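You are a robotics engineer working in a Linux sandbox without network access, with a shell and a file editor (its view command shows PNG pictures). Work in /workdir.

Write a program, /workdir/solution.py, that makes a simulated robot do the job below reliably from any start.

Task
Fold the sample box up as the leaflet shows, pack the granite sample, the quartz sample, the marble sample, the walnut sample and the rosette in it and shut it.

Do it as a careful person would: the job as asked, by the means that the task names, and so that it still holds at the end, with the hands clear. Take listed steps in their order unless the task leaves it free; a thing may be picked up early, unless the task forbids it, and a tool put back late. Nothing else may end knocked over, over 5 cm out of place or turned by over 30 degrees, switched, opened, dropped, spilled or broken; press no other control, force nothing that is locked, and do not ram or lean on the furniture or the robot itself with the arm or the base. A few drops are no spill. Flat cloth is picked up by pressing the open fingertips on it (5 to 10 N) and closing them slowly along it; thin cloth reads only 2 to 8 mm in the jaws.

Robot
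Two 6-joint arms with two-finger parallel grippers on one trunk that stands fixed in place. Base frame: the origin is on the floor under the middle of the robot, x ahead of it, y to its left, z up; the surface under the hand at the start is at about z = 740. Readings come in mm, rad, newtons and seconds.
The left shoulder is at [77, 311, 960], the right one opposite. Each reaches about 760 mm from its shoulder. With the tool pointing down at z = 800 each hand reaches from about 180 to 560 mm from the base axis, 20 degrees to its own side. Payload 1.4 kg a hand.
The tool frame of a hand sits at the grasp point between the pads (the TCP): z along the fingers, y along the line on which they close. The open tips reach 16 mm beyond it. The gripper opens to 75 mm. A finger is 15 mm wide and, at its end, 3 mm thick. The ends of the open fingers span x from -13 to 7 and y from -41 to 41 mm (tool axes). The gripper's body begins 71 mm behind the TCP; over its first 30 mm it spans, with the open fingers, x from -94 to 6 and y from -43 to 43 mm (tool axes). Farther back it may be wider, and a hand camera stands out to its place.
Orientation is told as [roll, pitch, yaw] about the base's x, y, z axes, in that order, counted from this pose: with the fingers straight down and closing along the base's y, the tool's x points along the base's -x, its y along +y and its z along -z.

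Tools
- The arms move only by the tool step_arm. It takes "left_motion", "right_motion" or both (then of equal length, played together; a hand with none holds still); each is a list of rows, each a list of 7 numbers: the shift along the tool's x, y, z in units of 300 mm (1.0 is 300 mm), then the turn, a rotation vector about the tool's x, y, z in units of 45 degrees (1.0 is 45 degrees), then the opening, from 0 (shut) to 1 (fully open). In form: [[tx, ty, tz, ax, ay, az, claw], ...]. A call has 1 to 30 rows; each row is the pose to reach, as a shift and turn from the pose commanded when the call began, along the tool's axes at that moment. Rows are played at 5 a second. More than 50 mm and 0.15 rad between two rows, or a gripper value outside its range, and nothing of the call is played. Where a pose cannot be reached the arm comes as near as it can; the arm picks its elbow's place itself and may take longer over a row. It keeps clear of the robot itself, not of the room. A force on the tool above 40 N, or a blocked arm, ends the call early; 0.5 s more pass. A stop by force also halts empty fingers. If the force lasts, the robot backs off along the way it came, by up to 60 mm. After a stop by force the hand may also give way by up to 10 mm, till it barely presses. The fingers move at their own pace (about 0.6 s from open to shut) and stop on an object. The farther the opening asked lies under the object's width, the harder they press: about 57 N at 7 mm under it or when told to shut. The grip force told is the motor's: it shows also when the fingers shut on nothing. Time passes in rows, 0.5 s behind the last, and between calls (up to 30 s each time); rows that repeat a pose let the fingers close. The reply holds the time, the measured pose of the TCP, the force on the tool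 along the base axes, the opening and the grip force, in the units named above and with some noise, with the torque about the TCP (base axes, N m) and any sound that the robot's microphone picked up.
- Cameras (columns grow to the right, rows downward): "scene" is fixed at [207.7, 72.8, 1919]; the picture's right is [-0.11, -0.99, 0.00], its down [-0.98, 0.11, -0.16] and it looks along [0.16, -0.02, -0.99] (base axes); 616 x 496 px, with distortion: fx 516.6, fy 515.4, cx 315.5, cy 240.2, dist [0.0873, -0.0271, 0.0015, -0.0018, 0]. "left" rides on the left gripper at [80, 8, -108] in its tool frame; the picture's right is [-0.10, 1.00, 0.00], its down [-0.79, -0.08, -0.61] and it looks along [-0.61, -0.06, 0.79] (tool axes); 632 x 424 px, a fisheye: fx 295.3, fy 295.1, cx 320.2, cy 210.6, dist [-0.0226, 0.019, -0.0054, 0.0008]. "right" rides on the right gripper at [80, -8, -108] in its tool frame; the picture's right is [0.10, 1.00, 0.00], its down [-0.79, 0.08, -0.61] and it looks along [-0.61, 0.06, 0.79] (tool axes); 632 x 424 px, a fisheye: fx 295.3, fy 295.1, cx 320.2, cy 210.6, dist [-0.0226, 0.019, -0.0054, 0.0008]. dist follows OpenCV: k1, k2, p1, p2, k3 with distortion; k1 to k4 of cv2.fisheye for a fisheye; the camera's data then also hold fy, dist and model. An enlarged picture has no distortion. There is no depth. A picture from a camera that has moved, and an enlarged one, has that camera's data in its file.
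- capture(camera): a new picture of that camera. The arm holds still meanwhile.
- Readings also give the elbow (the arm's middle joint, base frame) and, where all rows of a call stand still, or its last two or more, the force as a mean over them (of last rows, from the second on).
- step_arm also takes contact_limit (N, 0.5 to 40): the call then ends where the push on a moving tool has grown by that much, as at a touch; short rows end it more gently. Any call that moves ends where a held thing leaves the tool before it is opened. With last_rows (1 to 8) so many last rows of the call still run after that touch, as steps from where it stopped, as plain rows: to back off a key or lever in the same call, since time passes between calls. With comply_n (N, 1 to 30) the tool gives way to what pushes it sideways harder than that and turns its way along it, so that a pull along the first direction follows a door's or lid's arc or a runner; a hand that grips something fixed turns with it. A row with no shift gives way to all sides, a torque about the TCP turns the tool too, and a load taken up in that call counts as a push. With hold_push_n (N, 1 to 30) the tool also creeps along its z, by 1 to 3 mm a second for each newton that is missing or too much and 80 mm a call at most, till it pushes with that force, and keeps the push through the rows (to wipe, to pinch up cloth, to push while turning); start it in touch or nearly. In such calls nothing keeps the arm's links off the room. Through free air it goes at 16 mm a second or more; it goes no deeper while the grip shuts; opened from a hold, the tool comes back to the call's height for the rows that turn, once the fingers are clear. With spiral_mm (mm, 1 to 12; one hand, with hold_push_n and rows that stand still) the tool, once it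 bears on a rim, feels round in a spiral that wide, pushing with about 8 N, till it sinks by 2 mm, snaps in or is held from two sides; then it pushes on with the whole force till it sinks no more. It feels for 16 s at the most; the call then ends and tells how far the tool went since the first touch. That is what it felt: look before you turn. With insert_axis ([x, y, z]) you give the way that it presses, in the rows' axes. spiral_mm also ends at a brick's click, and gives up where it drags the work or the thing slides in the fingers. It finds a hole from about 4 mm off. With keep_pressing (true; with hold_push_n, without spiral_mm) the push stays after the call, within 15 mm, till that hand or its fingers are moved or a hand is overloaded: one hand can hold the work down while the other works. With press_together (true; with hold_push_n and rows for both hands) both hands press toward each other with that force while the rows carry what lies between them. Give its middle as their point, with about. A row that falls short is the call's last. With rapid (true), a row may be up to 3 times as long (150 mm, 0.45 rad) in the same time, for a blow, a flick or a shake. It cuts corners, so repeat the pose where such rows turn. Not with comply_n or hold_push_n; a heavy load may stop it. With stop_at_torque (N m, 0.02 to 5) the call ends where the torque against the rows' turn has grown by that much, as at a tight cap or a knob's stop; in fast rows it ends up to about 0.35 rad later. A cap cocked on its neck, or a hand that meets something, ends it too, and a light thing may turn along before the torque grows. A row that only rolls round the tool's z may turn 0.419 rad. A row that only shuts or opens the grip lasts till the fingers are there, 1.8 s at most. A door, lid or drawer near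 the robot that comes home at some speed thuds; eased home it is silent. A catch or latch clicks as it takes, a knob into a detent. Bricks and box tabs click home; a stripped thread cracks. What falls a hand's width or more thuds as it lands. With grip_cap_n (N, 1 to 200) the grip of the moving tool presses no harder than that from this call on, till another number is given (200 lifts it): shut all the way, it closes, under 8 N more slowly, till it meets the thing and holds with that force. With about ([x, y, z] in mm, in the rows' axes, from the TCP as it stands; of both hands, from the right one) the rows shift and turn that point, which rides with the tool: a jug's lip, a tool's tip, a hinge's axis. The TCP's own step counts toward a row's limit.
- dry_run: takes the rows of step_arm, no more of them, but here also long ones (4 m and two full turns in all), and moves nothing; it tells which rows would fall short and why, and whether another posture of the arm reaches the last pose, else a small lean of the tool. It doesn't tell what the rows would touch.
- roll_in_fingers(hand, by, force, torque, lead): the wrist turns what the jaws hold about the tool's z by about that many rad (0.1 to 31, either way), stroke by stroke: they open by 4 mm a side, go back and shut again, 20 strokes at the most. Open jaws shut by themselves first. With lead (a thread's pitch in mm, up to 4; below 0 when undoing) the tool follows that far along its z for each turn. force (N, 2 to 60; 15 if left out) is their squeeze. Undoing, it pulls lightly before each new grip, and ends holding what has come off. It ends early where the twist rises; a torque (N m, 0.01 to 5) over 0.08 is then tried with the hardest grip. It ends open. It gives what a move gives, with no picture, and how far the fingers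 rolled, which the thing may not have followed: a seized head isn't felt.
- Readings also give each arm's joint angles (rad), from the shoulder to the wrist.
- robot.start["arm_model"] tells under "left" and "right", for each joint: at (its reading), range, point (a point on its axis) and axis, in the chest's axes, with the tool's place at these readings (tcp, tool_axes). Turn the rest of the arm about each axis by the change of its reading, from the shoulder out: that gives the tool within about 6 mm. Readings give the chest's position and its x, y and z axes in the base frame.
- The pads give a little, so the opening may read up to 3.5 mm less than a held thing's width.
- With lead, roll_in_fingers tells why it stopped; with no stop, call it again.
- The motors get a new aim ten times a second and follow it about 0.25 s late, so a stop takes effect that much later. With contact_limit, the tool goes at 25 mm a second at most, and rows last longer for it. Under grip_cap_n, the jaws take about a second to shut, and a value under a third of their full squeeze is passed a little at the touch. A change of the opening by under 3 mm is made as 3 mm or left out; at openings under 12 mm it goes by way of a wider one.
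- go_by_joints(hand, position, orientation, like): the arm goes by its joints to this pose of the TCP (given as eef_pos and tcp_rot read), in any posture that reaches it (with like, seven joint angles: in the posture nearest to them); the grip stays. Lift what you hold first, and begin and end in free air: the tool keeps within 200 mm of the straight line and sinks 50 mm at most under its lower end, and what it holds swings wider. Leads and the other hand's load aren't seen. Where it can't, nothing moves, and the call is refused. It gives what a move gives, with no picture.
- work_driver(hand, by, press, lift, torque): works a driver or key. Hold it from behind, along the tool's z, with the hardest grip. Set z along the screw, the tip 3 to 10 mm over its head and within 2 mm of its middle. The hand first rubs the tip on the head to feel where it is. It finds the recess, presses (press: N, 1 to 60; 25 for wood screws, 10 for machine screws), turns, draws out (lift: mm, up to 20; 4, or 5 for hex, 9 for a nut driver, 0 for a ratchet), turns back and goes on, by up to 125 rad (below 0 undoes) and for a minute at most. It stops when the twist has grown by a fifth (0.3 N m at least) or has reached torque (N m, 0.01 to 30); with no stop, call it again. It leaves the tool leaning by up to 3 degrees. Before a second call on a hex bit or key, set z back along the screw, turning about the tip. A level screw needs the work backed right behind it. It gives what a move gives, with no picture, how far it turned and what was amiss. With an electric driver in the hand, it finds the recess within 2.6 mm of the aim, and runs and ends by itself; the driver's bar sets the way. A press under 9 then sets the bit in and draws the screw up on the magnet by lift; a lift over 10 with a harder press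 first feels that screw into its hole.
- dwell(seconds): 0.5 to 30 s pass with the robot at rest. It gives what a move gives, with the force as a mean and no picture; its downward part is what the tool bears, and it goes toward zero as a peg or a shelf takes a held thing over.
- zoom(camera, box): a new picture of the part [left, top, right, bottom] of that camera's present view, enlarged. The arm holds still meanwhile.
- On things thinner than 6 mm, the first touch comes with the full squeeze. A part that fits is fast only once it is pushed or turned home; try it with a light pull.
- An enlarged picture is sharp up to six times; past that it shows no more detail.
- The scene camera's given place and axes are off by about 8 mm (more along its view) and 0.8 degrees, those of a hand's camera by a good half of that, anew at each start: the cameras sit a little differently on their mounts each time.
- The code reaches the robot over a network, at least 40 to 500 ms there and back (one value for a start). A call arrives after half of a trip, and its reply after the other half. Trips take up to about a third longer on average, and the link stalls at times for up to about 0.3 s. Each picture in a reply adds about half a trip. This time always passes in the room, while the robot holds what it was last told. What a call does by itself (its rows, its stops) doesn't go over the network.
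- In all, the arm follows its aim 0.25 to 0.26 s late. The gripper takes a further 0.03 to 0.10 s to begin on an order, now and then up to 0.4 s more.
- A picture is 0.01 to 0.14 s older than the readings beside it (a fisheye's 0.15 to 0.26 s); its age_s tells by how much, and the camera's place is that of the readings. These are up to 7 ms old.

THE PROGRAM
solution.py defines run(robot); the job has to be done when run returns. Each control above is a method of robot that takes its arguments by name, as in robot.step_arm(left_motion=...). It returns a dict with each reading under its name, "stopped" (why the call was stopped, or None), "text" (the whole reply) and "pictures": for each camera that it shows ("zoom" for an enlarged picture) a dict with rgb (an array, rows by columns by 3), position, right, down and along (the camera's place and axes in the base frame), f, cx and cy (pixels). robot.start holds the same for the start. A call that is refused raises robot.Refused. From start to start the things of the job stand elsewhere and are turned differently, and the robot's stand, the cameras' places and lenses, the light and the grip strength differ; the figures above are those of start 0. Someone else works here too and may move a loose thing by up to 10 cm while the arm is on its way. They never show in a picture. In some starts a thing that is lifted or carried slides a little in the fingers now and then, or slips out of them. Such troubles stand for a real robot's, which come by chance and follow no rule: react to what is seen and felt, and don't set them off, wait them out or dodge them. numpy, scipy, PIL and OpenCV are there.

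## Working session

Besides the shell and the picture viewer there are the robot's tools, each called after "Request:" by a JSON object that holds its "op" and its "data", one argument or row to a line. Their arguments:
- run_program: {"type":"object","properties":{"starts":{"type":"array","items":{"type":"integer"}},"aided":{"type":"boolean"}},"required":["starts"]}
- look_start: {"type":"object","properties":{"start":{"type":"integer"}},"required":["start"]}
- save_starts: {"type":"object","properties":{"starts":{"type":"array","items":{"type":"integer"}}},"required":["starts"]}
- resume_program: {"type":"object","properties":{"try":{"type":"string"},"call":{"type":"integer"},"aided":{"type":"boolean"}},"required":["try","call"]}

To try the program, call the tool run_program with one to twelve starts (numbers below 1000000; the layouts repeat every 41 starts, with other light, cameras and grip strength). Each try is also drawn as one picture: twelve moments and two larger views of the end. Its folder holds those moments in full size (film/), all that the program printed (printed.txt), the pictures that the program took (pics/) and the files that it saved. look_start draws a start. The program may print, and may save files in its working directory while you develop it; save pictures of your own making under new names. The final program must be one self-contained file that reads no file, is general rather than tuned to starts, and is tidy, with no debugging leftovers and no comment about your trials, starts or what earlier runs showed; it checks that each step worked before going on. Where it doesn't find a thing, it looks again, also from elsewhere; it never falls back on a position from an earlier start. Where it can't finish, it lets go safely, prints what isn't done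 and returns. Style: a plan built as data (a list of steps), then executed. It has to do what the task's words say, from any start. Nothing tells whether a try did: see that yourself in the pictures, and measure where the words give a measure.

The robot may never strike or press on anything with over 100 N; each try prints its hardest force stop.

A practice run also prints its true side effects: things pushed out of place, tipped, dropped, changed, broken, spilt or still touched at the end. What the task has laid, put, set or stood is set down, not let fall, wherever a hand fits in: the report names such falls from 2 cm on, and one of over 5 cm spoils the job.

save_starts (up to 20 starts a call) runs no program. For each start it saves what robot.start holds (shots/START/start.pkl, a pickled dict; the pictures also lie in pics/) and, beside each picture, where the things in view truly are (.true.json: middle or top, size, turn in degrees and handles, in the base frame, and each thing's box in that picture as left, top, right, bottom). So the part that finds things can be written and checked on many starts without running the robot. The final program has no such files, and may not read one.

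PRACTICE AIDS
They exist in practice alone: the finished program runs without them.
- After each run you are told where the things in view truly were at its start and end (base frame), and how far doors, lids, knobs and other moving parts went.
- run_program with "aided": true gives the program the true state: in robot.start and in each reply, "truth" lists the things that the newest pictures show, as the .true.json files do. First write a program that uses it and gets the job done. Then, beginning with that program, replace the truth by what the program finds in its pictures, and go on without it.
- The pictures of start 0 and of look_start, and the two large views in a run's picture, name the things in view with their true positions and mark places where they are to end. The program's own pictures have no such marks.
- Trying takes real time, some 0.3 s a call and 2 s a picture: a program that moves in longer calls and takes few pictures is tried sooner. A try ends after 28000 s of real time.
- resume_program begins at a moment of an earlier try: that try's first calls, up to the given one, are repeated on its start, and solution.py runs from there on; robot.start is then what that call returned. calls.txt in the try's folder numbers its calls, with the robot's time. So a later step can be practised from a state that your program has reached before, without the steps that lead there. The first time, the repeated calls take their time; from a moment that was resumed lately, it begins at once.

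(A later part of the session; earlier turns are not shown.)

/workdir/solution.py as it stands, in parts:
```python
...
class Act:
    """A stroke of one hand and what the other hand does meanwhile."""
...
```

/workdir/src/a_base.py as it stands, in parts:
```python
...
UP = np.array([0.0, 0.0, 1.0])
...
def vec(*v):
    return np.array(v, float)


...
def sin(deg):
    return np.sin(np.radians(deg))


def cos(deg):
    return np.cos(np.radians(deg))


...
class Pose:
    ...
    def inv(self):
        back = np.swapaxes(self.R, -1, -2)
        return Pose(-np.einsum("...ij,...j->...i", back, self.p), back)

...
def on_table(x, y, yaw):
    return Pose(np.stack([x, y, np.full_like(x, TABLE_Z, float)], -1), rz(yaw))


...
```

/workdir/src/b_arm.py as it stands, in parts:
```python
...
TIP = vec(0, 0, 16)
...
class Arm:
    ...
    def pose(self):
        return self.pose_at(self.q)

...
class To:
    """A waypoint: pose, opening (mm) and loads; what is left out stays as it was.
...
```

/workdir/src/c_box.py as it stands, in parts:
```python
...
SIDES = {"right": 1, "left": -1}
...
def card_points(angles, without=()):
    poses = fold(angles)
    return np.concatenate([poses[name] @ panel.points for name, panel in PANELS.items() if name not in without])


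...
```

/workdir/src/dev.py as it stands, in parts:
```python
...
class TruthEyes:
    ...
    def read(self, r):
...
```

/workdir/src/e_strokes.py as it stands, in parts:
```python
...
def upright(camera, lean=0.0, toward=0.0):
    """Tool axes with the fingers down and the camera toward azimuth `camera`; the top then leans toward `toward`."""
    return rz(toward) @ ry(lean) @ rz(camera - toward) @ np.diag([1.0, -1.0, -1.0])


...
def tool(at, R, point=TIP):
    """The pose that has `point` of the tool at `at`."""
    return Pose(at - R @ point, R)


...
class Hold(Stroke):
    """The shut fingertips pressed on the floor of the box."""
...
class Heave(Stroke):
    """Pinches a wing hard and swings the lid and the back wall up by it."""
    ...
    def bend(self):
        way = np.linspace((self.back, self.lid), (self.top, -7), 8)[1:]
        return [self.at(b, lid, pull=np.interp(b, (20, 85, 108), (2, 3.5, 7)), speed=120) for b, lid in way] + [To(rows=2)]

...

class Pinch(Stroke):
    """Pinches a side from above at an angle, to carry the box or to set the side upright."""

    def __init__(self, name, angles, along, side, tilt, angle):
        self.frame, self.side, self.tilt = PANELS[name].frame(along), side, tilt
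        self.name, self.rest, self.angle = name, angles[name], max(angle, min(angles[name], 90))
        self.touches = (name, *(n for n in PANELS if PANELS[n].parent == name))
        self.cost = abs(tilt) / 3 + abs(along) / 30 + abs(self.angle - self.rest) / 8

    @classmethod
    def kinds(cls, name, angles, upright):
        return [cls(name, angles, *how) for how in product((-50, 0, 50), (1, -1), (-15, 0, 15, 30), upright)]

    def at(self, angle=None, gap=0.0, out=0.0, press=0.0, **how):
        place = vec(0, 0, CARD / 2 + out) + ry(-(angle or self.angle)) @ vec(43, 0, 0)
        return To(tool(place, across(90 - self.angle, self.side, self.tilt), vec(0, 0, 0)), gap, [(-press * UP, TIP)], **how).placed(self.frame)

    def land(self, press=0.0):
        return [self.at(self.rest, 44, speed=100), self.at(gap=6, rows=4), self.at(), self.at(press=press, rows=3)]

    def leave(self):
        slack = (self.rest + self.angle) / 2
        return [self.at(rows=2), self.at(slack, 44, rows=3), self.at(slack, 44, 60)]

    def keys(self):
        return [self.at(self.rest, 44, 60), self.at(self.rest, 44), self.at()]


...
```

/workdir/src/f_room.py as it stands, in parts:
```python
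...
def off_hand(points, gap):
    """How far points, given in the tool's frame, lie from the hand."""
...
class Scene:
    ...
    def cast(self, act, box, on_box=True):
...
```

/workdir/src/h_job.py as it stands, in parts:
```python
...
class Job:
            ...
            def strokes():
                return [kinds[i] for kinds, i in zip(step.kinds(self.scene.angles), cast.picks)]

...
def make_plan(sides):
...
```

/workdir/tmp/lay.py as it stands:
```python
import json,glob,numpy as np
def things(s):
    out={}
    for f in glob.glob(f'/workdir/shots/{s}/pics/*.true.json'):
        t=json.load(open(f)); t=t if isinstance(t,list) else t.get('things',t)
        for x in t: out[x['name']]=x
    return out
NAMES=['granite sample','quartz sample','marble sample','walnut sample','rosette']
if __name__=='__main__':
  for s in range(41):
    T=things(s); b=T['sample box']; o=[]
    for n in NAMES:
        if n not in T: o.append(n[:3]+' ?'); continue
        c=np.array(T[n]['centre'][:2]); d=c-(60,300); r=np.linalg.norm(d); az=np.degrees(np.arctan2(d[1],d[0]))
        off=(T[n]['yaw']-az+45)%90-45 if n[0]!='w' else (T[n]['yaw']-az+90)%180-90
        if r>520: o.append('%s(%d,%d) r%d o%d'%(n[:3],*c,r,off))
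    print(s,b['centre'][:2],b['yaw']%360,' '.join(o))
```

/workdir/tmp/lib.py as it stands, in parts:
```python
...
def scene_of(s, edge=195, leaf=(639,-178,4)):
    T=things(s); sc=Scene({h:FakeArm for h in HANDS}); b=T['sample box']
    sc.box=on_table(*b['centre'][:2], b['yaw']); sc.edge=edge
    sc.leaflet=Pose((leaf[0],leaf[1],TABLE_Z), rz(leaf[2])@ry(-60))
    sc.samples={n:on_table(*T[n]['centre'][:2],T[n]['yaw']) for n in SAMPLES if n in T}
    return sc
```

```bash
cd /workdir; cat src/f_room.py src/g_eyes.py src/h_job.py
```

```text
# -------------------------------------------------------------------- room
# Room is counted in mm; a degree that a joint has left counts as two.

HAND_BALLS = np.array([(-44, 0, -105, 48), (85, 0, -120, 26), (40, 0, -112, 26), (-15, 0, -35, 24), (-62, 0, -52, 32),
                       (-85, 52, -70, 22), (-85, -52, -70, 22), (-5, 48, -62, 22), (-5, -48, -62, 22)], float)
BALL_RADII = np.r_[HAND_BALLS[:, 3], 44, 46, 53, 40, 45, 68]
CHEST = vec(-60, -410, 845), vec(172, 410, 918)
LEAFLET = vec(0, -210, -150), vec(297, 210, 0)    # in its own frame: x up the board, z out of its face
SAMPLE_RADIUS = 40.0
TIGHT, ROOMY = 3.0, 25.0
HOME = vec(400, -30, 225)                         # where both hands reach the box best: x, y, yaw


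def balls(hand, q):
    """The middles of balls that cover the hand and the forearm."""
    points, axes = joint_axes(hand, q)
    elbow, wrist, knuckle = (points[..., i, :] for i in (2, 3, 4))
    links = [knuckle - 56 * axes[..., 4, :], knuckle, wrist + (knuckle - wrist) / 6] + [wrist + k * (elbow - wrist) for k in (0.33, 0.6, 0.9)]
    return np.concatenate([tool_at(hand, q).spread(HAND_BALLS[:, :3]), np.stack(links, -2)], -2)


def outside(points, low, high):
    d = np.maximum(low - points, points - high)
    return norm(np.maximum(d, 0)) + np.minimum(d.max(-1), 0)


def apart(a, b):
    """The gap between two arms' balls."""
    return (norm(a[..., :, None, :] - b[..., None, :, :]) - BALL_RADII[:, None] - BALL_RADII).min((-1, -2))


def off_hand(points, gap):
    """How far points, given in the tool's frame, lie from the hand."""
    x, y, z = points[..., 0], np.abs(points[..., 1]), points[..., 2]
    flare, thick = np.interp(z, (-52, -35, 16), (-98, -57, -6)), np.interp(z, (-55, -12, 16), (25, 8, 3))
    finger = np.max([x - 6, 0.7 * (flare - x), z - 16, -71 - z, gap / 2 - y, y - gap / 2 - thick], 0)
    wrist = np.maximum(np.hypot(x + 44, y) - 40, np.abs(z + 160) - 60)
    return np.min([finger, wrist, outside(points, vec(-94, -43, -101), vec(6, 43, -71)),
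                   outside(points, vec(0, -32, -130), vec(102, 32, -92))], 0)


class Choice:
    """The kinds of one stroke, with the room that each has among the panels at these sets of angles."""

    def __init__(self, strokes, *states):
        self.strokes, self.first = strokes, strokes[0]
        keys = [s.keys() for s in strokes]
        self.poses = Pose.stack([Pose.stack([k.pose for k in way]) for way in keys])
        self.pushes = np.array([[k.wrench(k.pose) for k in way] for way in keys]).reshape(len(keys), -1, 2, 3)
        self.gaps = np.array([[k.gap or 0.0 for k in way] for way in keys])
        self.cost = np.array([s.cost for s in strokes])
        card = {}
        for touches in {s.touches for s in strokes}:
            points = np.concatenate([np.zeros((0, 3))] + [card_points(angles, touches) for angles in states])
            card[touches] = np.r_[points[points[:, 2] > 6], [(0, 0, -999)]]
        camera = self.poses.spread(np.array([(102, y, -92) for y in (-32, 32)]))[..., 2].min((1, 2))
        self.clear = np.minimum(2 * camera - 10, [10 + 3 * off_hand(self.poses[i].inv().spread(card[s.touches]), self.gaps[i, :, None]).min()
                                                  for i, s in enumerate(strokes)])


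class Act:
    """A stroke of one hand and what the other hand does meanwhile."""

    def __init__(self, angles, main, *helping):
        moved = {**angles, **main[0].moves}
        self.choices = [Choice(main, angles)] + [Choice(strokes, angles, moved) for strokes in helping]


class Cast:
    """A hand for an act, and which kind of each of its strokes to take."""

    def __init__(self, score=-99.0, room=-99.0, hand=None, picks=()):
        self.score, self.room, self.hand, self.picks = score, room, hand, picks


class Scene:
    """What is known of the table and the things on it."""

    def __init__(self, arms):
        self.arms = arms
        self.edge = self.leaflet = self.box = None
        self.angles = dict.fromkeys(PANELS, 0.0)
        self.samples = {}

    def off_furniture(self, points):
        return np.minimum(outside(points, *CHEST), outside(self.leaflet.inv() @ points, *LEAFLET))

    def off_samples(self, points, without=()):
        """The level distance from the samples on the table, for points that are low enough to meet them."""
        gaps = [norm(points[..., :2] - place.p[:2]) - SAMPLE_RADIUS for name, place in self.samples.items() if name not in without]
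        return np.where(points[..., 2] < TABLE_Z + 35, np.min(gaps + [np.full(points.shape[:-1], 999.0)], 0), 999.0)

    def box_room(self, boxes):
        points = boxes.spread(card_points(self.angles)[::3])
        return np.minimum(np.min([self.off_furniture(points), self.off_samples(points), points[..., 0] - 125], (0, -1)),
                          boxes.p[..., 0] - self.edge - 45)

    def aims(self, hand, poses, pushes):
        """The joint angles that are commanded for the tool to exert these wrenches at these poses."""
        q = joints_for(hand, poses)
        return q - self.arms[hand].offset + GIVE * joint_torques(hand, q, pushes.reshape(q.shape))

    def swept(self, choice, hand, box, picks):
        """The arm's balls at each key, both where it is and where it aims."""
        poses = box @ choice.poses[picks]
        return balls(hand, np.stack([joints_for(hand, poses), self.aims(hand, poses, choice.pushes[picks] @ box.R.T)], -2))

    def arm_room(self, hand, q):
        return np.minimum(2 * joint_room(q - self.arms[hand].offset), (self.off_furniture(balls(hand, q)) - BALL_RADII).min(-1))

    def room(self, choice, hand, frames, on_box=True):
        """The room of each kind of a stroke (rows) in each of the frames (columns)."""
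        room = np.full((len(choice.strokes), len(frames.p)), -50.0)
        for i in np.flatnonzero(choice.clear > 0) if hand in choice.first.hands else ():
            poses = frames[:, None] @ choice.poses[i]
            q = joints_for(hand, poses)
            room[i] = 2 * joint_room(q).min(1)
            near = room[i] > 0
            if not near.any():
                continue
            poses, q = poses[near], q[near]
            loaded = self.aims(hand, poses, choice.pushes[i] @ np.swapaxes(frames.R[near, None], -1, -2))
            rooms = [self.arm_room(hand, q), 2 * joint_room(loaded) + 6,
                     choice.first.farthest + 20 - norm((poses.p - SHOULDER[hand])[..., :2])]
            if on_box:
                rooms += [np.where(poses.p[..., 2] < TABLE_Z + 30, poses.p[..., 0] - self.edge - choice.gaps[i] / 2, 99),
                          self.off_samples(poses.p) - choice.gaps[i] / 2 + 15]
            room[i, near] = np.minimum(np.min(rooms, (0, 2)), choice.clear[i])
        return np.minimum(room, ROOMY)

    def promise(self, act, boxes):
        """The best score that the act's main stroke has with the box at each of these poses."""
        main = act.choices[0]
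        return np.max([np.where(r > TIGHT, r - main.cost[:, None], -50) for r in (self.room(main, h, boxes) for h in HANDS)], (0, 1))

    def cast(self, act, box, on_box=True):
        best, main = Cast(), act.choices[0]
        for hand in HANDS:
            other, room = OTHER[hand], self.room(main, hand, box[None], on_box)[:, 0]
            order = [i for i in np.argsort(main.cost - room)[:8] if room[i] > 0]
            helping = []
            for choice in act.choices[1:] if order else ():
                own = self.room(choice, other, box[None])[:, 0]
                able = np.flatnonzero(own >= min(own.max(), 0.1))
                helping.append((able, own[able], choice.cost[able], self.swept(choice, other, box, able)))
            for i in order:
                body, picks, least, cost = self.swept(main, hand, box, i), [i], room[i], main.cost[i]
                for (able, own, costs, others), keys in zip(helping, main.first.beside) if least - cost > best.score else ():
                    own = np.minimum(np.minimum(own, least), apart(others[:, :, None], body[keys]).min((1, 2, 3)) - 4)
                    j = np.argmax(np.where(own > TIGHT, own - costs / 2, own - 50))
                    picks, least, cost = picks + [able[j]], own[j], cost + costs[j] / 2
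                score = least - cost - 30 * (least < TIGHT)
                if score > best.score and len(picks) == len(act.choices):
                    best = Cast(score, least, hand, picks)
        return best

    def handles(self):
        """The grips for carrying; a side that is set upright would press the back wall down with its ear."""
        upright = (0,) if self.angles["back wall"] > 12 else (78, 92)
        return [s for side in SIDES for s in Pinch.kinds(side + " side", self.angles, upright)]

    def carrying(self, act, wishes):
        """How to carry the box to where the act, and if it can be the wished ones, have room: [(hand, handle, poses)]."""
        here = vec(*self.box.p[:2], self.box.yaw())
        cells = np.stack(np.meshgrid(30.0 * np.arange(-11, 12), 35.0 * np.arange(-12, 13), 15.0 * np.arange(24), indexing="ij"), -1) + here
        boxes, start = on_table(*np.moveaxis(cells, -1, 0)), (11, 12, 0)
        free = (np.abs(cells[..., 0] - 420) < 200) & (np.abs(cells[..., 1] + 50) < 330)
        free[[0, -1]] = free[:, [0, -1]] = False
        free[free] = self.box_room(boxes[free]) > min(12, self.box_room(self.box) - 1)
        free[start] = True
        handles = Choice(self.handles(), self.angles)
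        handles.clear[[s.rest < 45 for s in handles.strokes]] = -1
        able = np.zeros((1 + 2 * len(handles.strokes), *free.shape), bool)
        able[0] = free
        able[1:, free] = np.concatenate([self.room(handles, h, boxes[free]) for h in HANDS]) > 8
        node = np.full(able.shape, -1)
        node[able] = np.arange(able.sum())
        held = able.copy()
        held[0] = False
        links = [(np.broadcast_to(node[0], able.shape)[held], node[held], 4 + np.r_[0, handles.cost, handles.cost][np.nonzero(held)[0]] / 8)]
        for step in list(product((-1, 0, 1), repeat=3))[:13]:
            beside = np.roll(node, step, (1, 2, 3))
            both = held & (beside >= 0)
            links.append((node[both], beside[both], np.full(both.sum(), 0.25 * norm(step))))
        a, b, length = (np.concatenate(column) for column in zip(*links))
        graph = csr_matrix((length, (a, b)), (able.sum(),) * 2)
        effort, before = csgraph.dijkstra(graph, False, node[0][start], return_predecessors=True)
        ends = np.flatnonzero(np.isfinite(effort[:free.sum()]))
        places, away = boxes[free][ends], cells[free][ends] - HOME
        bonus = np.minimum(self.box_room(places), 35) / 6 - effort[ends] - norm(away[:, :2]) / 80 - np.abs(wrap(away[:, 2])) / 30
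        acts, weights = [act] + wishes, [1.0] + [0.7 ** k / 2 for k in range(len(wishes))]
        promise = [self.promise(a, places) for a in acts]
        bound = bonus + promise[0] + sum(w * np.maximum(p, -5) for w, p in zip(weights[1:], promise[1:]))
        best, end = -np.inf, None
        for k in np.argsort(-bound)[:250]:
            if bound[k] <= best or promise[0][k] < -40:
                break
            total = bound[k]
            for a, w, p in zip(acts, weights, promise):
                if total > best and len(a.choices) > 1 and p[k] > -40:
                    cast, floor = self.cast(a, places[k]), -np.inf if a is act else -5
                    total += w * (max(cast.score if cast.room > TIGHT else -np.inf, floor) - max(p[k], floor))
            if total > best:
                best, end = total, ends[k]
        if end is None:
            return None
        path, spots = [], np.argwhere(able)
        while end >= 0:
            path, end = [spots[end]] + path, before[end]
        count = len(handles.strokes)
        return [(HANDS[(layer - 1) // count], (layer - 1) % count, [boxes[tuple(s[1:])] for s in run])
                for layer, run in groupby(path, lambda s: s[0]) if layer]


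class Eyes:
    def __init__(self, body, scene):
        self.body, self.scene = body, scene


# ----------------------------------------------------------------- the job

PARK = {hand: Pose((235, s * 480, 960), rz(-s * 50) @ TOOL_DOWN) for hand, s in (("left", 1), ("right", -1))}
RAISED = 13.0    # a panel that stands off the table by this angle can be forked


def differ(a, b):
    """How far the corners of the box lie apart at two poses."""
    return norm(a.p - b.p) + 2 * abs(wrap(a.yaw() - b.yaw()))


class Job:
    def __init__(self, robot):
        self.body = Body(robot)
        self.arms = self.body.arms
        self.scene = Scene(self.arms)
        self.eyes = Eyes(self.body, self.scene)
        self.coming = []

    # Moving about

    def way_room(self, hand, stops, gap):
        """The room along a way by the joints: at its tightest, and at its two ends."""
        scene, other = self.scene, self.arms[OTHER[hand]]
        stops = np.clip(stops, LOWEST + 1, HIGHEST - 1)
        q = np.concatenate([np.linspace(a, b, 10) for a, b in zip(stops, stops[1:])]) + self.arms[hand].offset
        tools, body = tool_at(hand, q), balls(hand, q)
        rooms = [apart(body, balls(other.name, other.q + other.offset)), (scene.off_furniture(body) - BALL_RADII).min(-1),
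                 tools.p[:, 2] - TABLE_Z - 40]
        if scene.box:
            rooms.append(off_hand(tools.inv().spread(scene.box @ card_points(scene.angles)), gap).min(-1))
        rooms = np.array(rooms)
        return (rooms - np.minimum(rooms[:, [0, -1]].min(1) - 3, 20)[:, None]).min()

    def travel(self, hand, goal, gap=None):
        """Takes a hand through free air."""
        arm = self.arms[hand]
        gap = arm.gap if gap is None else gap
        start, end = arm.q_goal, arm.solve(goal)
        ways = [[end]]
        for height in (870, 930, 1000, 1080):
            first, last = (arm.solve(p.shifted(UP * max(0, height - p.p[2]))) for p in (arm.goal, goal))
            ways += [[first, last, end], [first, arm.solve(PARK[hand].shifted(UP * max(0, height - 960))), last, end]]
        ways = ways[:1] + ways[1::2] + ways[2::2]
        rooms = [self.way_room(hand, [start] + way, gap) for way in ways]
        stop = self.body.move({hand: self.body.swing(hand, ways[np.argmax(np.minimum(rooms, 0))], gap) + [To(rows=2)]}, rapid=True)
        if arm.in_doubt and not stop:
            self.body.wait(0.6)
            arm.recover_aim()
            stop = self.body.move({hand: [To(goal, gap, rows=2)]})
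        return stop

    def park(self, *hands):
        for hand in hands or HANDS:
            if norm(self.arms[hand].goal.p - PARK[hand].p) > 20:
                self.travel(hand, PARK[hand])

    def hover(self, hand, stroke):
        """Takes a hand to where a stroke begins and looks; tells whether the box is about where it was thought to be."""
        box, first = self.scene.box, stroke.keys()[0]
        stop = self.travel(hand, box @ first.pose, first.gap)
        self.eyes.check_box(hand)
        return not stop and differ(box, self.scene.box) < 25

    def play(self, hand, way, box=None, cap=200):
        return self.body.move({hand: way}, box or self.scene.box, grip_cap_n=cap)

    # Making room

    def carry(self, hand, pick, boxes):
        self.park(OTHER[hand])
        if not self.hover(hand, self.scene.handles()[pick]):
            return False
        handle, end = self.scene.handles()[pick], boxes[-1]
        way = [to.placed(self.scene.box) for to in handle.land()] + [handle.at(out=2).placed(box) for box in boxes[1:]]
        stop = self.play(hand, way + [handle.at(rows=3).placed(end)], Pose())
        self.scene.box = self.arms[hand].pose @ handle.at().pose.inv()
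        self.scene.box = on_table(*self.scene.box.p[:2], self.scene.box.yaw())
        self.play(hand, handle.leave())
        self.eyes.check_box(hand)
        return not stop and differ(end, self.scene.box) < 30

    def arrange(self, step):
        """Finds a hand with room for the step, carrying the box where it must."""
        scene = self.scene
        for attempt in range(6):
            act = step.act(scene.angles)
            cast = scene.cast(act, scene.box)
            if cast.score > (9 if attempt == 0 else -5) and cast.room > 7:
                break
            legs = scene.carrying(act, self.wishes(step))
            if legs is None and cast.room <= TIGHT and scene.samples:
                self.clear_away()
            elif not legs:
                break
            else:
                all(self.carry(*leg) for leg in legs)
        else:
            cast = scene.cast(step.act(scene.angles), scene.box)
        if cast.room <= 0:
            raise Trouble("no hand has room for it")
        return cast

    def wishes(self, step):
        angles, acts = self.scene.angles, []
        for before, after in zip([step] + self.coming, self.coming[:3]):
            angles = {**angles, **before.leaves}
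            acts.append(after.act(angles))
        return acts

    def begin(self, step):
        """Has the helping hand hold the box and the main hand hover; gives the main hand and the strokes."""
        for _ in range(4):
            cast = self.arrange(step)
            hand, helper = cast.hand, OTHER[cast.hand]

            def strokes():
                return [kinds[i] for kinds, i in zip(step.kinds(self.scene.angles), cast.picks)]

            if len(cast.picks) > 1:
                self.park(hand)
                if not self.hover(helper, strokes()[1]):
                    continue
                holder = strokes()[1]
                self.play(helper, holder.land())
                self.hover(hand, strokes()[0])
                return hand, [strokes()[0], holder] + strokes()[2:]
            self.park(helper)
            if self.hover(hand, strokes()[0]):
                return hand, strokes()
        raise Trouble("the box does not stay in its place")

    def finish(self, hand, stroke, holder=None):
        box = self.scene.box
        self.play(hand, stroke.leave())
        if holder:
            self.play(OTHER[hand], holder.leave(), box)

    # Folding

    def flip(self, step):
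        hand, (flip,) = self.begin(step)
        roll = 0
        stop = self.play(hand, flip.land()) or self.play(hand, [To(gap=0)], cap=flip.SQUEEZE)
        if not stop and flip.gripped(self.arms[hand].width):
            for k in (1, 2):
                stop = stop or self.play(hand, flip.roll(roll, k * flip.ROLL / 2), cap=flip.SQUEEZE + k % 2)
                roll = roll if stop else k * flip.ROLL / 2
        self.play(hand, flip.leave(roll))
        self.eyes.check_box(hand, step.leaves)

    def crease(self, step):
        """Forks a panel, bends it over, holds it there till the crease has set and lets it spring back."""
        hand, strokes = self.begin(step)
        if not self.play(hand, strokes[0].fork() + strokes[0].bend()):
            self.body.wait(4)
        self.finish(hand, *strokes)
        self.eyes.check_box(hand, step.leaves)

    def roll(self, step):
        hand, (roll, holder, *pinches, second) = self.begin(step)
        first = next(pinch for pinch in pinches if pinch.name != second.name)
        helper, box, self.body.heard = OTHER[hand], self.scene.box, ""
        self.play(hand, roll.land() + roll.stand() + roll.beak())
        self.eyes.note(hand, "beak")
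        self.play(helper, holder.leave())
        self.scene.angles.update(roll.moves)
        self.travel(helper, box @ first.keys()[0].pose, first.keys()[0].gap)
        self.play(helper, first.land())
        self.play(hand, [roll.clamp(13)])
        self.eyes.note(helper, "A")
        self.play(helper, first.leave())
        self.travel(helper, box @ second.keys()[0].pose, second.keys()[0].gap)
        self.play(helper, second.land(10))
        self.eyes.note(helper, "B")
        self.play(hand, roll.roll())
        self.eyes.note(hand, "rolled")
        for k, to in enumerate(roll.squeeze()):
            self.play(hand, [to], cap=40 + k % 2)
            if k == 0:
                self.play(helper, second.leave())
                self.park(helper)
            self.eyes.note(hand, "squeezed")
        self.play(hand, [roll.palm(8, rows=2)], cap=7)
        self.eyes.note(hand, "palm")
        self.play(hand, [roll.palm(0, 28, speed=60)], cap=8)
        for _ in range(3):
            self.body.wait(3)
            self.eyes.note(hand, "pressed " + self.body.heard)
        self.finish(hand, roll)
        self.eyes.check_box(hand, step.leaves)


class Step:
    """One step of the plan: what does it, its strokes (the main one first) and the angles that it is to leave."""

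    def __init__(self, title, do, kinds, leaves, least, tries=4):
        self.title, self.do, self.kinds, self.leaves, self.least, self.tries = title, do, kinds, leaves, least, tries

    def act(self, angles):
        return Act(angles, *self.kinds(angles))

    def done(self, scene):
        return all(scene.angles[name] >= angle for name, angle in self.least.items())


def bend_steps(title, name, least):
    return [Step(title, Job.flip, lambda angles: [Flip.kinds(name, angles)], {name: 16}, {name: RAISED}, 7),
            Step(title, Job.crease, lambda angles: [Bend.kinds(name, angles)], {name: 70}, {name: least})]


def ear_step(name):
    return Step(f"fold the {name} in", Job.crease, lambda angles: [Twist.kinds(name, angles), Hold.kinds((-25, 0, 25))], {name: 63}, {name: 52})


def back_wall_step(top, rest):
    return Step("fold the back wall up", Job.crease, lambda angles: [Heave.kinds(angles, top), Hold.kinds((-40, -10))],
                {"back wall": rest + 5}, {"back wall": rest})


def roll_kinds(angles):
    right, left = (Pinch.kinds(side + " side", angles, (95,)) for side in SIDES)
    return [Roll.kinds(angles), Hold.kinds((20, 40)), right, left, right + left]


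def make_plan(sides):
    plan = []
    for side in sides:
        plan += bend_steps(f"fold the {side} side up", side + " side", 61)
    plan += bend_steps("crease the inner wall", "inner wall", 58)
    for name in (sides[0] + " lid wing", sides[1] + " lid wing", "lid flap"):
        plan += bend_steps(f"crease the {name}", name, 61)
    plan += [ear_step(f"{side} {end} ear") for end in ("front", "back") for side in sides]
    plan += [back_wall_step(66, 20), back_wall_step(108, 50)]
    plan += [Step("fold the front wall up", Job.crease, lambda angles: [Raise.kinds(angles), Hold.kinds((10, 35))],
                  {"front wall": 36}, {"front wall": 26}),
             Step("roll the inner wall in", Job.roll, roll_kinds,
                  {"front wall": 90, "wall top": 85, "inner wall": 95, "right side": 89, "left side": 89}, {"front wall": 84, "wall top": 68})]
    return plan
```

```bash
cd /workdir; cat exp/e31.py; cat exp/e30.py; cat tmp/lib.py; cat tmp/t4.py; sed -n 1,60p exp/e22.py; cat show.py; ls runs | tail -5
```

```text
def run(robot):
    job = load_state(robot, '054_start39', 43)
    rng = np.random.default_rng(0); out = []
    arms = job.arms
    def rand(h, c):
        for _ in range(300):
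            P = Pose(c, upright(rng.uniform(0, 360), rng.uniform(0, 55), rng.uniform(0, 360)))
            if job.scene.arm_room(h, joints_for(h, P)) > 16: return P
    for i in range(16):
        c = vec(rng.uniform(350, 400), rng.uniform(-100, -20), 880)
        job.travel('right', rand('right', c), rng.choice([0, 0, 44, 75])); job.body.wait(0.5)
        qr = arms['right'].q.copy(); br = balls('right', qr); got = 0
        for n in range(600):
            if got >= 22: break
            a = rng.uniform(-80, 80); d = vec(sin(a), cos(a), rng.uniform(-.1, .4))
            L = rand('left', c + d * 130)
            if L is None: continue
            gap = rng.choice([0, 40, 75]); ds = np.arange(420, -20, -5.)
            P = Pose(c + ds[:, None] * d, np.tile(L.R, (len(ds), 1, 1))); q = joints_for('left', P)
            ap = apart(balls('left', q), br); k = np.flatnonzero(ap < 70)
            if not len(k) or k[0] == 0: continue
            ks = np.arange(k[0], min(k[0] + 28, len(ds)))
            if job.scene.arm_room('left', q[ks]).min() < 8: continue
            D = arms['left'].aim.inv() @ P[ks]
            r = robot.dry_run(left_motion=[[*(p / 300), *(log_rot(r) / (np.pi / 4)), gap / 75] for p, r in zip(D.p, D.R)])
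            out.append(dict(text=r['text'], q=q[ks], qr=qr, gaps=(gap, arms['right'].width), ap=ap[ks])); got += 1
    pickle.dump(out, open('dry.pkl', 'wb'))
def run(robot):
    job = dev_job(robot, 195, (639, -178, 4))
    dev_run(job)
    job.park(); job.eyes.snap('end')
import glob,time,sys
sys.path.insert(0,'/workdir/tmp')
exec(''.join(open(f).read() for f in sorted(glob.glob('/workdir/src/[a-z]_*.py'))))
np.set_printoptions(precision=1, suppress=True, linewidth=220)
from lay import things
class FakeArm: offset=np.zeros(6)
def scene_of(s, edge=195, leaf=(639,-178,4)):
    T=things(s); sc=Scene({h:FakeArm for h in HANDS}); b=T['sample box']
    sc.box=on_table(*b['centre'][:2], b['yaw']); sc.edge=edge
    sc.leaflet=Pose((leaf[0],leaf[1],TABLE_Z), rz(leaf[2])@ry(-60))
    sc.samples={n:on_table(*T[n]['centre'][:2],T[n]['yaw']) for n in SAMPLES if n in T}
    return sc
exec(open('/workdir/tmp/lib.py').read())
class J(Job):
    def __init__(s, scene): s.scene=scene; s.coming=[]
    def carry(s, hand, pick, boxes):
        h=s.scene.handles()[pick]
        print('      carry',hand,h.touches[0],'n',len(boxes),boxes[-1].p[:2],'%.0f'%(boxes[-1].yaw()%360)); s.scene.box=boxes[-1]; return True
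    def clear_away(s):
        n=min(s.scene.samples,key=lambda n:s.scene.samples[n].p[1]); print('      CLEAR',n); del s.scene.samples[n]
def sim(s, *a):
    sc=scene_of(s,*a); j=J(sc)
    sides=sorted(SIDES,key=lambda d:-sc.cast(Act(sc.angles,Flip.kinds(d+' side',sc.angles)),sc.box).score)
    plan=make_plan(sides); print('== layout',s,sc.box.p[:2],sc.box.yaw())
    for i,st in enumerate(plan):
        j.coming=plan[i+1:]; t=time.time()
        try: c=j.arrange(st); print('%-30s %s room %.0f score %.0f  %.1fs'%(st.title,c.hand,c.room,c.score,time.time()-t))
        except Trouble as e: print(st.title,'FAIL')
        sc.angles.update(st.leaves)
if __name__=='__main__': sim(39)
def run(robot):
    robot, body = load_state(robot, '045_start39', 203)
    h, s, t = 'left', 1, 0
    B = body.B; arm = body.arms[h]; r = body.arms['right']
    P = lambda: print(tip(body, B, h, (0, -s * body.arms[h].width / 2, 16)), '|', tip(body, B, 'right'))
    f = Roll(s, t, 50, lean=65)
    def press(x, cam, lean, toward, height, n=0, **how):
        R = upright(cam, lean, toward); c = vec(0, -4.5 * np.sign(R[2, 1]), 7)
        return To(tool(vec(x, -74, 57 + height), R, c), 0, [(n * vec(0, 0.25, -1), c)], **how)
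    k = (40, -20, 58, 72)
    body.move({'right': [press(*k, -2, 12, rows=3), To(rows=2)]}, B)
    body.move({h: [f.at(-72 - 34, 16, 0, 34, lead=(-7, 0), rows=4), To(rows=2)]}, B)
    P(); hzoom(body, h, w=150, note='pushing')
    for n in (20, 28, 34):
        body.move({'right': [press(*k, -3, n, rows=3), To(rows=3)]}, B)
        P(); hzoom(body, h, w=150, note='%d' % n)
        print(body.robot.last['text'][-200:])
    body.wait(10)
    P(); hzoom(body, 'right', w=150, note='held')
    save_state(robot, '', body)
    body.move({'right': [press(*k, 0), press(*k, 25)]}, B)
    P(); hzoom(body, h, w=120, note='unpressed')
    body.move({h: [f.at(-72 - 20, 16, 0, 60, rows=4), To(rows=2)]}, B)
    P(); hzoom(body, h, w=120, note='open')
import sys,glob,os
from montage import *
run=glob.glob(f'runs/{sys.argv[1]}*')[0]; cols=int(sys.argv[2]); scale=float(sys.argv[3])
allp=sorted(glob.glob(f'{run}/pics/*.png'))
calls=[l.split()[0] for l in open(f'{run}/calls.txt') if l.split()[-1] in ('capture','zoom')]
name=dict(zip(allp[::-1],calls[::-1])); by={c:f for f,c in name.items()}
a=sys.argv[4:]
if a and a[0].isdigit(): fs=[by[n] for n in a]
elif a and a[0][0]=='-': fs=allp[int(a[0]):]
elif a: fs=sorted(glob.glob(f'{run}/'+a[0]))
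else: fs=[f for f in allp if not os.path.basename(f).startswith('000')]
ims=[]
for f in fs:
    im=cv2.resize(np.array(Image.open(f).convert('RGB')),None,fx=scale,fy=scale,interpolation=cv2.INTER_AREA)
    cv2.putText(im,name.get(f,os.path.basename(f)[:-4]),(3,16),0,0.55,(255,0,0),2); ims.append(im)
Image.fromarray(mont(ims,cols)).save('tmp/a.png'); print(len(ims))
052_start39
053_start39
054_start39
055_start39
056_start39
```

```bash
cd /workdir; grep -n "state\|#2[6-9]\|#3" runs/054_start39/printed.txt | cut -c1-220 | tail -40; cat tmp/t5.py
```

```text
7:[state 66 t=-1] before step 1 fold the right side up
9:[state 72 t=-1] before step 2 fold the left side up
15:[state 109 t=-1] before step 3 fold the left side up
17:[state 117 t=-1] before step 4 crease the inner wall
20:[state 133 t=-1] before step 5 crease the inner wall
22:[state 139 t=-1] before step 6 crease the right lid wing
25:[state 155 t=-1] before step 7 crease the right lid wing
27:[state 161 t=-1] before step 8 crease the left lid wing
30:[state 177 t=-1] before step 9 crease the left lid wing
32:[state 183 t=-1] before step 10 crease the lid flap
35:[state 199 t=-1] before step 11 crease the lid flap
37:[state 205 t=-1] before step 12 fold the right front ear in
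39:[state 221 t=-1] before step 13 fold the left front ear in
41:[state 238 t=-1] before step 14 fold the right back ear in
43:[state 250 t=-1] before step 15 fold the left back ear in
44:#268 right {'left back ear': 63}: box [333, -86, 742] y166 t0 LBE=63 RFE=63 LS=71 LFE=62 RS=71 IW=64
45:[state 268 t=-1] before step 16 fold the back wall up
46:#279 right {'back wall': 27}: box [334, -87, 741] y167 t0 LW=71 RFE=63 LFE=62 FLAP=70 IW=64 RS=63
47:#290 right {'back wall': 27}: box [335, -88, 741] y168 t0 LW=71 RFE=63 LFE=62 FLAP=70 LID=-2 IW=64 RS=63
48:[state 290 t=-1] before step 17 fold the back wall up
49:#313 right {'back wall': 47}: box [411, -92, 741] y211 t0 RW=69 LFE=62 LS=63 RBE=63 IW=63 RFE=63 LBE=63
50:#324 right {'back wall': 47}: box [410, -92, 741] y211 t0 RW=68 LFE=62 LS=63 RBE=62 IW=63 RFE=63 LBE=63
51:#335 right {'back wall': 47}: box [409, -92, 741] y210 t0 RW=70 LFE=62 LS=63 IW=63 RBE=62 FLAP=70 LID=-2
52:[state 335 t=-1] before step 18 fold the front wall up
54:#346 left {'front wall': 36}: box [409, -92, 741] y210 t0 IW=53 LBE=63 LS=63 FW=30 BW=44 LFE=63 RFE=63 LW=67
55:[state 346 t=-1] before step 19 roll the inner wall in
57:#356 left beak: box [409, -92, 741] y210 t0 IW=53 FW=65 LFE=76 LS=62 LBE=63 BW=44 RFE=76 RBE=62
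58:#361 right A: box [423, -122, 756] y210 t8 LS=92 WT=-5 FW=41 IW=33 LFE=88 LBE=88 RFE=63 BW=36 RS=62
59:#365 right B: box [439, -128, 754] y211 t9 WT=-3 IW=28 RFE=89 RS=92 FW=40 LFE=64 RBE=88 LS=69 BW=33
60:#367 left rolled: box [451, -140, 750] y209 t6 RFE=89 RS=92 IW=52 LFE=63 FW=32 RBE=88 LS=62 BW=33
61:#371 left squeezed: box [447, -133, 741] y209 t0 IW=45 FW=24 LFE=62 RFE=63 LS=62 RS=71 LBE=62 BW=35
62:#373 left squeezed: box [447, -133, 741] y209 t0 IW=45 FW=24 LFE=62 RFE=63 LS=62 RS=71 LBE=62 BW=35
63:#375 left squeezed: box [447, -133, 741] y209 t0 IW=45 LFE=62 FW=24 RFE=63 LS=62 RS=71 LBE=62 BW=35
65:#377 left squeezed: box [447, -133, 741] y209 t0 LFE=62 IW=45 FW=24 LS=62 RFE=63 RS=71 LBE=62 BW=35
67:#379 left palm: box [447, -133, 741] y209 t0 LFE=62 IW=45 FW=24 LS=62 RFE=63 RS=71 LBE=62 BW=35
68:#382 left pressed : box [446, -128, 742] y210 t0 LFE=62 IW=44 FW=12 RFE=63 LS=62 RS=71 LBE=62 BW=35
69:#384 left pressed : box [446, -128, 742] y210 t0 LFE=62 IW=44 FW=12 RFE=63 LS=62 RS=71 LBE=62 BW=35
70:#386 left pressed : box [446, -128, 742] y210 t0 LFE=62 IW=44 FW=12 RFE=63 LS=62 RS=71 LBE=62 BW=35
72:#388 left {'front wall': 90, 'wall top': 85, 'inner wall': 95, 'right side': 89, 'left side': 89}: box [446, -128, 741] y210 t0 IW=44 LFE=62 FW=22 RFE=63 LS=62 RS=71 LBE=62 BW=35
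115:[state 522 t=-1] end
exec(open('/workdir/tmp/lib.py').read())
sc=scene_of(39); A=sc.angles; sc.samples={}
for st in make_plan(['right','left'])[:-1]: A.update(st.leaves)
st=make_plan(['right','left'])[-1]
act=st.act(A)
for X,Y in ((400,-60),(350,-30),(380,0),(420,60),(350,-100)):
  o=[]
  for yaw in range(150,300,15):
    c=sc.cast(act,on_table(float(X),float(Y),float(yaw))); o.append('%d:%s%.0f'%(yaw,(c.hand or '-')[0],c.room))
    if c.room>10: last=[(type(ch.strokes[i]).__name__,{k:v for k,v in vars(ch.strokes[i]).items() if k in ('side','tilt','name','along','place')},ch.strokes[i].keys()[-1].pose.p) for ch,i in zip(act.choices,c.picks)]
  print(X,Y,*o)
for B in (on_table(400.,-60.,195.),on_table(400.,-60.,210.)):
 main=act.choices[0]; R=sc.room(main,'left',B[None])[:,0]; print(R)
 for i in np.flatnonzero(R>0):
  body=sc.swept(main,'left',B,i); o=[]
  for ch,keys in zip(act.choices[1:],main.first.beside):
    own=sc.room(ch,'right',B[None])[:,0]; ap=apart(sc.swept(ch,'right',B,slice(None))[:,:,None],body[keys]).min((1,2,3))
    j=np.argmax(np.minimum(own,ap)); o.append((int(own[j]),int(ap[j]),getattr(ch.strokes[j],'name','')))
  print(i,o)
```

```bash
cd /workdir; cat > tmp/t6.py <<'E'
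exec(open('/workdir/tmp/lib.py').read())
sc=scene_of(39); A=sc.angles; sc.samples={}
plan=make_plan(['right','left'])
for st in plan[:-3]: A.update(st.leaves)
A['right side']=A['left side']=63
def kinds(angles, top, grips):
    return [Heave(w, angles, top, c, t, slant) for w in SIDES for c, t in grips for slant in (68, 80, 95)]
for top,grips in ((108,[(-1, 0), (-1, 20), (1, 15), (1, 30), (1, 45), (1, 60)]),(108,[(1, 30), (1, 45), (1, 60),(1,75),(1,90),(-1,-30),(-1,-50)])):
  act=Act(A,kinds(A,top,grips),Hold.kinds((-40,-10)))
  print(top,act.choices[0].clear.astype(int))
  for X,Y in ((400,-60),(350,-30),(380,40),(420,60),(350,-100)):
    o=[]
    for yaw in range(150,330,15):
      c=sc.cast(act,on_table(float(X),float(Y),float(yaw))); s=act.choices[0].strokes[c.picks[0]] if c.hand else None
      o.append('%d:%s%.0f'%(yaw,(c.hand or '-')[0],c.room)+('(%d,%d)'%(s.camera,s.tilt) if s and c.room>0 else ''))
    print(X,Y,*o)
E
time python3 tmp/t6.py
```

```text
108 [-26 -45 -26  26  -9 -44 -33 -29 -45  21  17  22 125  76  77 177 173 181 -26 -45 -26  26  -9 -44 -33 -30 -46  21  17  22 125  76  77 177 173 181]
400 -60 150:--99 165:--99 180:--99 195:r-17 210:--99 225:--99 240:--99 255:--99 270:--99 285:--99 300:--99 315:--99
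350 -30 150:--99 165:--99 180:--99 195:--99 210:--99 225:--99 240:--99 255:--99 270:--99 285:--99 300:--99 315:--99
380 40 150:--99 165:--99 180:--99 195:--99 210:--99 225:--99 240:--99 255:--99 270:--99 285:--99 300:--99 315:--99
420 60 150:l-50 165:--99 180:--99 195:--99 210:--99 225:r4(-1,20) 240:--99 255:--99 270:--99 285:--99 300:--99 315:--99
350 -100 150:--99 165:--99 180:--99 195:--99 210:--99 225:--99 240:--99 255:--99 270:--99 285:--99 300:--99 315:--99
108 [ 21  17  22 125  76  77 177 173 181 117 121 125  45  46  49 -82 -81 -91 -96 -88 -85  21  17  22 125  76  77 177 173 181 117 121 125  45  46  49 -82 -81 -90 -96 -88 -85]
400 -60 150:--99 165:--99 180:--99 195:r-17 210:--99 225:--99 240:--99 255:--99 270:--99 285:--99 300:--99 315:--99
350 -30 150:--99 165:--99 180:--99 195:--99 210:--99 225:--99 240:--99 255:--99 270:--99 285:--99 300:--99 315:--99
380 40 150:--99 165:--99 180:--99 195:--99 210:--99 225:--99 240:--99 255:--99 270:--99 285:--99 300:--99 315:--99
420 60 150:l-50 165:--99 180:--99 195:--99 210:--99 225:--99 240:--99 255:--99 270:--99 285:--99 300:--99 315:--99
350 -100 150:r4(1,90) 165:r4(1,90) 180:--99 195:--99 210:--99 225:--99 240:--99 255:--99 270:--99 285:--99 300:--99 315:--99
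real	0m2.720s
user	0m2.683s
sys	0m0.137s
```

```bash
cd /workdir
python3 - <<'E'
import re
p='/workdir/src/e_strokes.py'; s=open(p).read()
new='''class Shove(Stroke):
    """Shut fingertips reach behind one end of the raised back wall and push it forward."""

    TOP, PUSH = 112.0, 7.5
    touches, moves = ("back wall", "lid"), {"back wall": TOP, "lid": 8}

    def __init__(self, angles, end, behind, lean, camera):
        toward = 90 - end * (90 - behind)
        self.end, self.rest, self.R = end, angles["back wall"], upright(toward + end * camera, lean, toward)
        self.cost = abs(lean - 50) / 4 + abs(behind - 40) / 15 + 3 * (camera > 0)

    @classmethod
    def kinds(cls, angles):
        return [cls(angles, *how) for how in product((1, -1), (20, 40, 60), (42, 50), (-90, 90))]

    def at(self, angle, clear=0.0, out=0.0, push=0.0, **how):
        along, normal = vec(0, cos(angle), sin(angle)), vec(0, -sin(angle), cos(angle))
        place = vec(self.end * (80 + out), 81.6, 1.5) + 42 * along - (7 + clear) * normal + UP * max(out - 45, 0) * 1.5
        return To(tool(place, self.R), 0, [(push * normal, TIP)], **how)

    def fork(self):
        return [self.at(self.rest, 8, 45), self.at(self.rest, 8, speed=80)]

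    def bend(self, top=TOP, push=PUSH):
        return [self.at(a, push=np.interp(a, (self.rest, 70, top), (0, 3, push)), speed=80) for a in np.linspace(self.rest, top, 8)] + [To(rows=2)]

    def leave(self):
        return [self.at(90, push=2), self.at(60), self.at(55, 10), self.at(55, 10, 45), self.at(55, 10, 80)]

    def keys(self):
        return [self.at(self.rest, 8, 80)] + self.fork() + self.bend()[-2:-1]


class Pinch(Stroke):'''
s=s.replace('class Pinch(Stroke):',new)
s=s.replace('''pull=np.interp(b, (20, 85, 108), (2, 3.5, 7))''','''pull=np.interp(b, (20, 80), (2, 4))''')
open(p,'w').write(s)
E
cat > tmp/t6.py <<'E'
exec(open('/workdir/tmp/lib.py').read())
sc=scene_of(39); A=sc.angles; sc.samples={}
plan=make_plan(['right','left'])
for st in plan[:-4]: A.update(st.leaves)
def table(act,f):
  for X,Y in ((400,-60),(350,-30),(380,40),(420,60),(350,-100)):
    o=[]
    for yaw in range(150,330,15):
      c=sc.cast(act,on_table(float(X),float(Y),float(yaw))); s=act.choices[0].strokes[c.picks[0]] if c.hand else None
      if c.room>0: o.append('%d:%s%.0f'%(yaw,c.hand[0],c.room)+f(s))
    print(X,Y,*o)
if __name__=='__main__':
 for top in (66,76,86):
  print(top); table(Act(A,Heave.kinds(A,top),Hold.kinds((-40,-10))),lambda s:'(%d,%d)'%(s.camera,s.tilt))
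 for rest in (25,33):
  A['back wall']=rest
  act=Act(A,Shove.kinds(A),Hold.kinds((-20,0)))
  print('shove',rest,act.choices[0].clear.astype(int))
  for i,s in enumerate(act.choices[0].strokes[:12]):
    f=lambda to,a:off_hand(to.pose.inv()@card_points({**A,'back wall':a}),0).min()
    low=min((s.fork()[1].pose@vec(x,y,z))[2] for x,y,z in [(6,3,16),(-6,3,16),(6,-3,16),(-6,-3,16),(-94,43,-71),(-94,-43,-71),(6,43,-71),(6,-43,-71)])
    print(list(product((20,40,60),(42,50),(-90,90)))[i],'%.0f'%f(s.fork()[1],rest),[round(f(s.at(a),a)) for a in (45,70,90,112)],'low %.0f'%low)
 table(act,lambda s:'(%d)'%(s.end))
E
python3 tmp/t6.py
```

```text
66
400 -60 150:r25(1,45) 165:r25(1,45) 180:r25(1,30) 195:r25(-1,20) 210:r25(-1,20) 225:r25(-1,20) 240:r25(-1,0) 255:r17(-1,0) 300:l25(-1,0) 315:l25(-1,20)
350 -30 150:r25(1,45) 165:r23(1,45) 180:r16(1,30) 195:r19(-1,20) 210:r25(-1,20) 225:r25(-1,20) 240:r25(-1,0) 255:r25(-1,0) 285:l25(-1,0) 300:l25(-1,0) 315:l25(-1,20)
380 40 150:r15(1,45) 165:r11(1,45) 180:r22(1,45) 195:r25(1,30) 210:r25(-1,20) 225:r25(-1,20) 240:r25(-1,0) 255:r25(-1,0) 285:l25(-1,0) 300:l25(-1,0) 315:l25(-1,20)
420 60 165:r13(1,45) 180:r22(1,45) 195:r25(1,30) 210:r25(-1,20) 225:r25(-1,20) 240:r25(-1,0) 300:l25(-1,0) 315:l25(-1,0)
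350 -100 150:r24(1,30) 165:r23(1,30) 180:r19(1,30) 195:r25(-1,20) 210:r25(-1,20) 225:r25(-1,20) 240:r25(-1,0) 255:r25(-1,0) 285:l25(-1,0) 300:l25(-1,0) 315:l25(-1,20)
76
400 -60 180:r9(1,30) 195:r24(-1,20) 210:r25(-1,20) 225:r25(-1,20) 240:r25(-1,0) 255:r17(-1,0) 300:l25(-1,0) 315:l25(-1,20)
350 -30 150:r6(1,45) 165:r8(1,45) 180:r12(1,45) 195:r5(1,30) 210:r19(-1,20) 225:r25(-1,20) 240:r25(-1,0) 255:r25(-1,0) 285:l25(-1,0) 300:l25(-1,0) 315:l25(-1,20)
380 40 180:r8(1,45) 195:r24(1,30) 210:r23(-1,20) 225:r25(-1,20) 240:r25(-1,0) 255:r25(-1,0) 285:l25(-1,0) 300:l25(-1,0) 315:l25(-1,20)
420 60 180:r14(1,45) 195:r25(1,30) 210:r25(1,15) 225:r25(-1,20) 240:r25(-1,0) 300:l25(-1,0) 315:l25(-1,0)
350 -100 150:r13(1,45) 165:r12(1,45) 180:r10(1,30) 195:r19(-1,20) 210:r19(-1,20) 225:r25(-1,20) 240:r25(-1,0) 255:r25(-1,0) 285:l25(-1,0) 300:l25(-1,0) 315:l25(-1,20)
86
400 -60 195:r10(1,15) 210:r25(-1,20) 225:r25(-1,20) 240:r6(-1,0) 255:r8(-1,0) 300:l7(-1,0) 315:l25(-1,20)
350 -30 210:r5(1,15) 225:r11(-1,20) 240:r16(-1,20) 300:l16(-1,20) 315:l11(-1,20)
380 40 210:r12(-1,20) 225:r25(-1,20) 240:r22(-1,20) 255:r6(-1,0) 300:l6(-1,0) 315:l25(-1,20)
420 60 180:r1(1,45) 195:r19(1,30) 210:r25(-1,20) 225:r25(-1,20) 240:r9(-1,0) 300:l6(-1,0) 315:l25(-1,20)
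350 -100 195:r5(1,15) 210:r8(-1,20) 225:r11(-1,20) 240:r12(-1,20) 300:l16(-1,20) 315:l11(-1,20)
shove 25 [-25 -11 -14   7 -50 -42 -33 -38 -66 -39 -84 -42 -25 -11 -14   7 -50 -42 -33 -34 -66 -43 -84 -42]
(20, 42, -90) -12 [-10, -1, -2, -1] low 4
(20, 42, 90) -7 [-4, -3, -2, -3] low 4
(20, 50, -90) -7 [-3, 0, -2, -3] low 3
(20, 50, 90) -3 [-3, -1, -2, -2] low 3
(40, 42, -90) -20 [-13, 1, -2, -3] low 4
(40, 42, 90) -18 [-15, -2, -2, 2] low 4
(40, 50, -90) -15 [-14, 2, 0, -3] low 3
(40, 50, 90) -16 [-3, -2, -1, -1] low 3
(60, 42, -90) -26 [-35, -1, -2, -4] low 4
(60, 42, 90) -16 [-18, -1, -2, -2] low 4
(60, 50, -90) -32 [-15, 3, 0, -3] low 3
(60, 50, 90) -17 [-11, 0, -2, -2] low 3
shove 33 [-28   0 -11  11 -38 -42 -31 -43 -84 -43 -88 -36 -29   0 -11  11 -44 -46 -31 -43 -84 -38 -88 -36]
(20, 42, -90) -13 [-10, -1, -2, -1] low 10
(20, 42, 90) -4 [-4, -3, -2, -3] low 10
(20, 50, -90) -3 [-3, 0, -2, -3] low 9
(20, 50, 90) -3 [-3, -1, -2, -2] low 9
(40, 42, -90) -16 [-13, 1, -2, -3] low 10
(40, 42, 90) -18 [-15, -2, -2, 2] low 10
(40, 50, -90) -14 [-14, 2, 0, -3] low 9
(40, 50, 90) -15 [-3, -2, -1, -1] low 9
(60, 42, -90) -31 [-35, -1, -2, -4] low 10
(60, 42, 90) -19 [-18, -1, -2, -2] low 10
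(60, 50, -90) -33 [-15, 3, 0, -3] low 9
(60, 50, 90) -18 [-11, 0, -2, -2] low 9
400 -60
350 -30
380 40
420 60
350 -100
```

```bash
cd /workdir; python3 - <<'E'
p='/workdir/src/e_strokes.py'; s=open(p).read()
a=s.index('class Shove'); b=s.index('class Pinch(')
new='''class Shove(Stroke):
    """Shut fingertips reach behind one end of the raised back wall and push it forward."""

    TOP, PUSH = 112.0, 7.5
    touches, moves = ("back wall", "lid"), {"back wall": TOP, "lid": 8}

    def __init__(self, angles, end, behind, lean, camera):
        self.end, self.rest, self.behind, self.lean, self.camera = end, angles["back wall"], behind, lean, camera
        self.cost = abs(lean - 50) / 4 + abs(behind) / 10

    @classmethod
    def kinds(cls, angles):
        return [cls(angles, *how) for how in product((1, -1), (-15, 0, 15), (42, 50), (-90, 90))]

    def at(self, angle, clear=0.0, out=0.0, push=0.0, **how):
        along, normal = vec(0, cos(angle), sin(angle)), vec(0, -sin(angle), cos(angle))
        place = vec(self.end * (80 + out), 81.6, 1.5) + 42 * along - (7 + clear) * normal + UP * max(out - 45, 0) * 1.5
        toward = 90 - self.end * (90 - np.interp(angle, (45, 90), (self.behind, 30)))
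        R = upright(toward + self.end * self.camera, np.interp(angle, (45, 90), (self.lean, self.lean - 10)), toward)
        return To(tool(place, R), 0, [(push * normal, TIP)], **how)

    def fork(self):
        return [self.at(self.rest, 8, 45), self.at(self.rest, 8, speed=80)]

    def bend(self, top=TOP, push=PUSH):
        return [self.at(a, push=np.interp(a, (self.rest, 70, top), (0, 3, push)), speed=80) for a in np.linspace(self.rest, top, 8)] + [To(rows=2)]

    def leave(self):
        return [self.at(90, push=2), self.at(60), self.at(55, 10), self.at(55, 10, 45), self.at(55, 10, 80)]

    def keys(self):
        return [self.at(self.rest, 8, 80)] + self.fork() + self.bend()[-2:-1]


'''
open(p,'w').write(s[:a]+new+s[b:])
E
sed -i 's/for top in (66,76,86)/for top in ()/; s/product((20,40,60)/product((-15,0,15)/; s/for rest in (25,33)/for rest in (33,)/' tmp/t6.py; python3 tmp/t6.py
```

```text
shove 33 [-19 -19 -28 -15 -19  -7 -28 -15 -19   0 -28 -15 -19 -19 -28 -15 -19  -7 -28 -15 -19   0 -28 -15]
(-15, 42, -90) -2 [-3, -3, -1, -1] low 10
(-15, 42, 90) -10 [-4, -5, -3, -2] low 10
(-15, 50, -90) -3 [-2, -3, -3, -3] low 9
(-15, 50, 90) -8 [-6, -3, -3, -1] low 9
(0, 42, -90) -2 [-4, -3, -1, -1] low 10
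(0, 42, 90) -6 [-4, -3, -3, -2] low 10
(0, 50, -90) -2 [-2, -2, -3, -3] low 9
(0, 50, 90) -7 [-5, -3, -3, -1] low 9
(15, 42, -90) -8 [-5, -3, -1, -1] low 10
(15, 42, 90) -3 [-4, -3, -3, -2] low 10
(15, 50, -90) -1 [-3, 0, -3, -3] low 9
(15, 50, 90) -3 [-3, -3, -3, -1] low 9
400 -60
350 -30
380 40
420 60
350 -100
```

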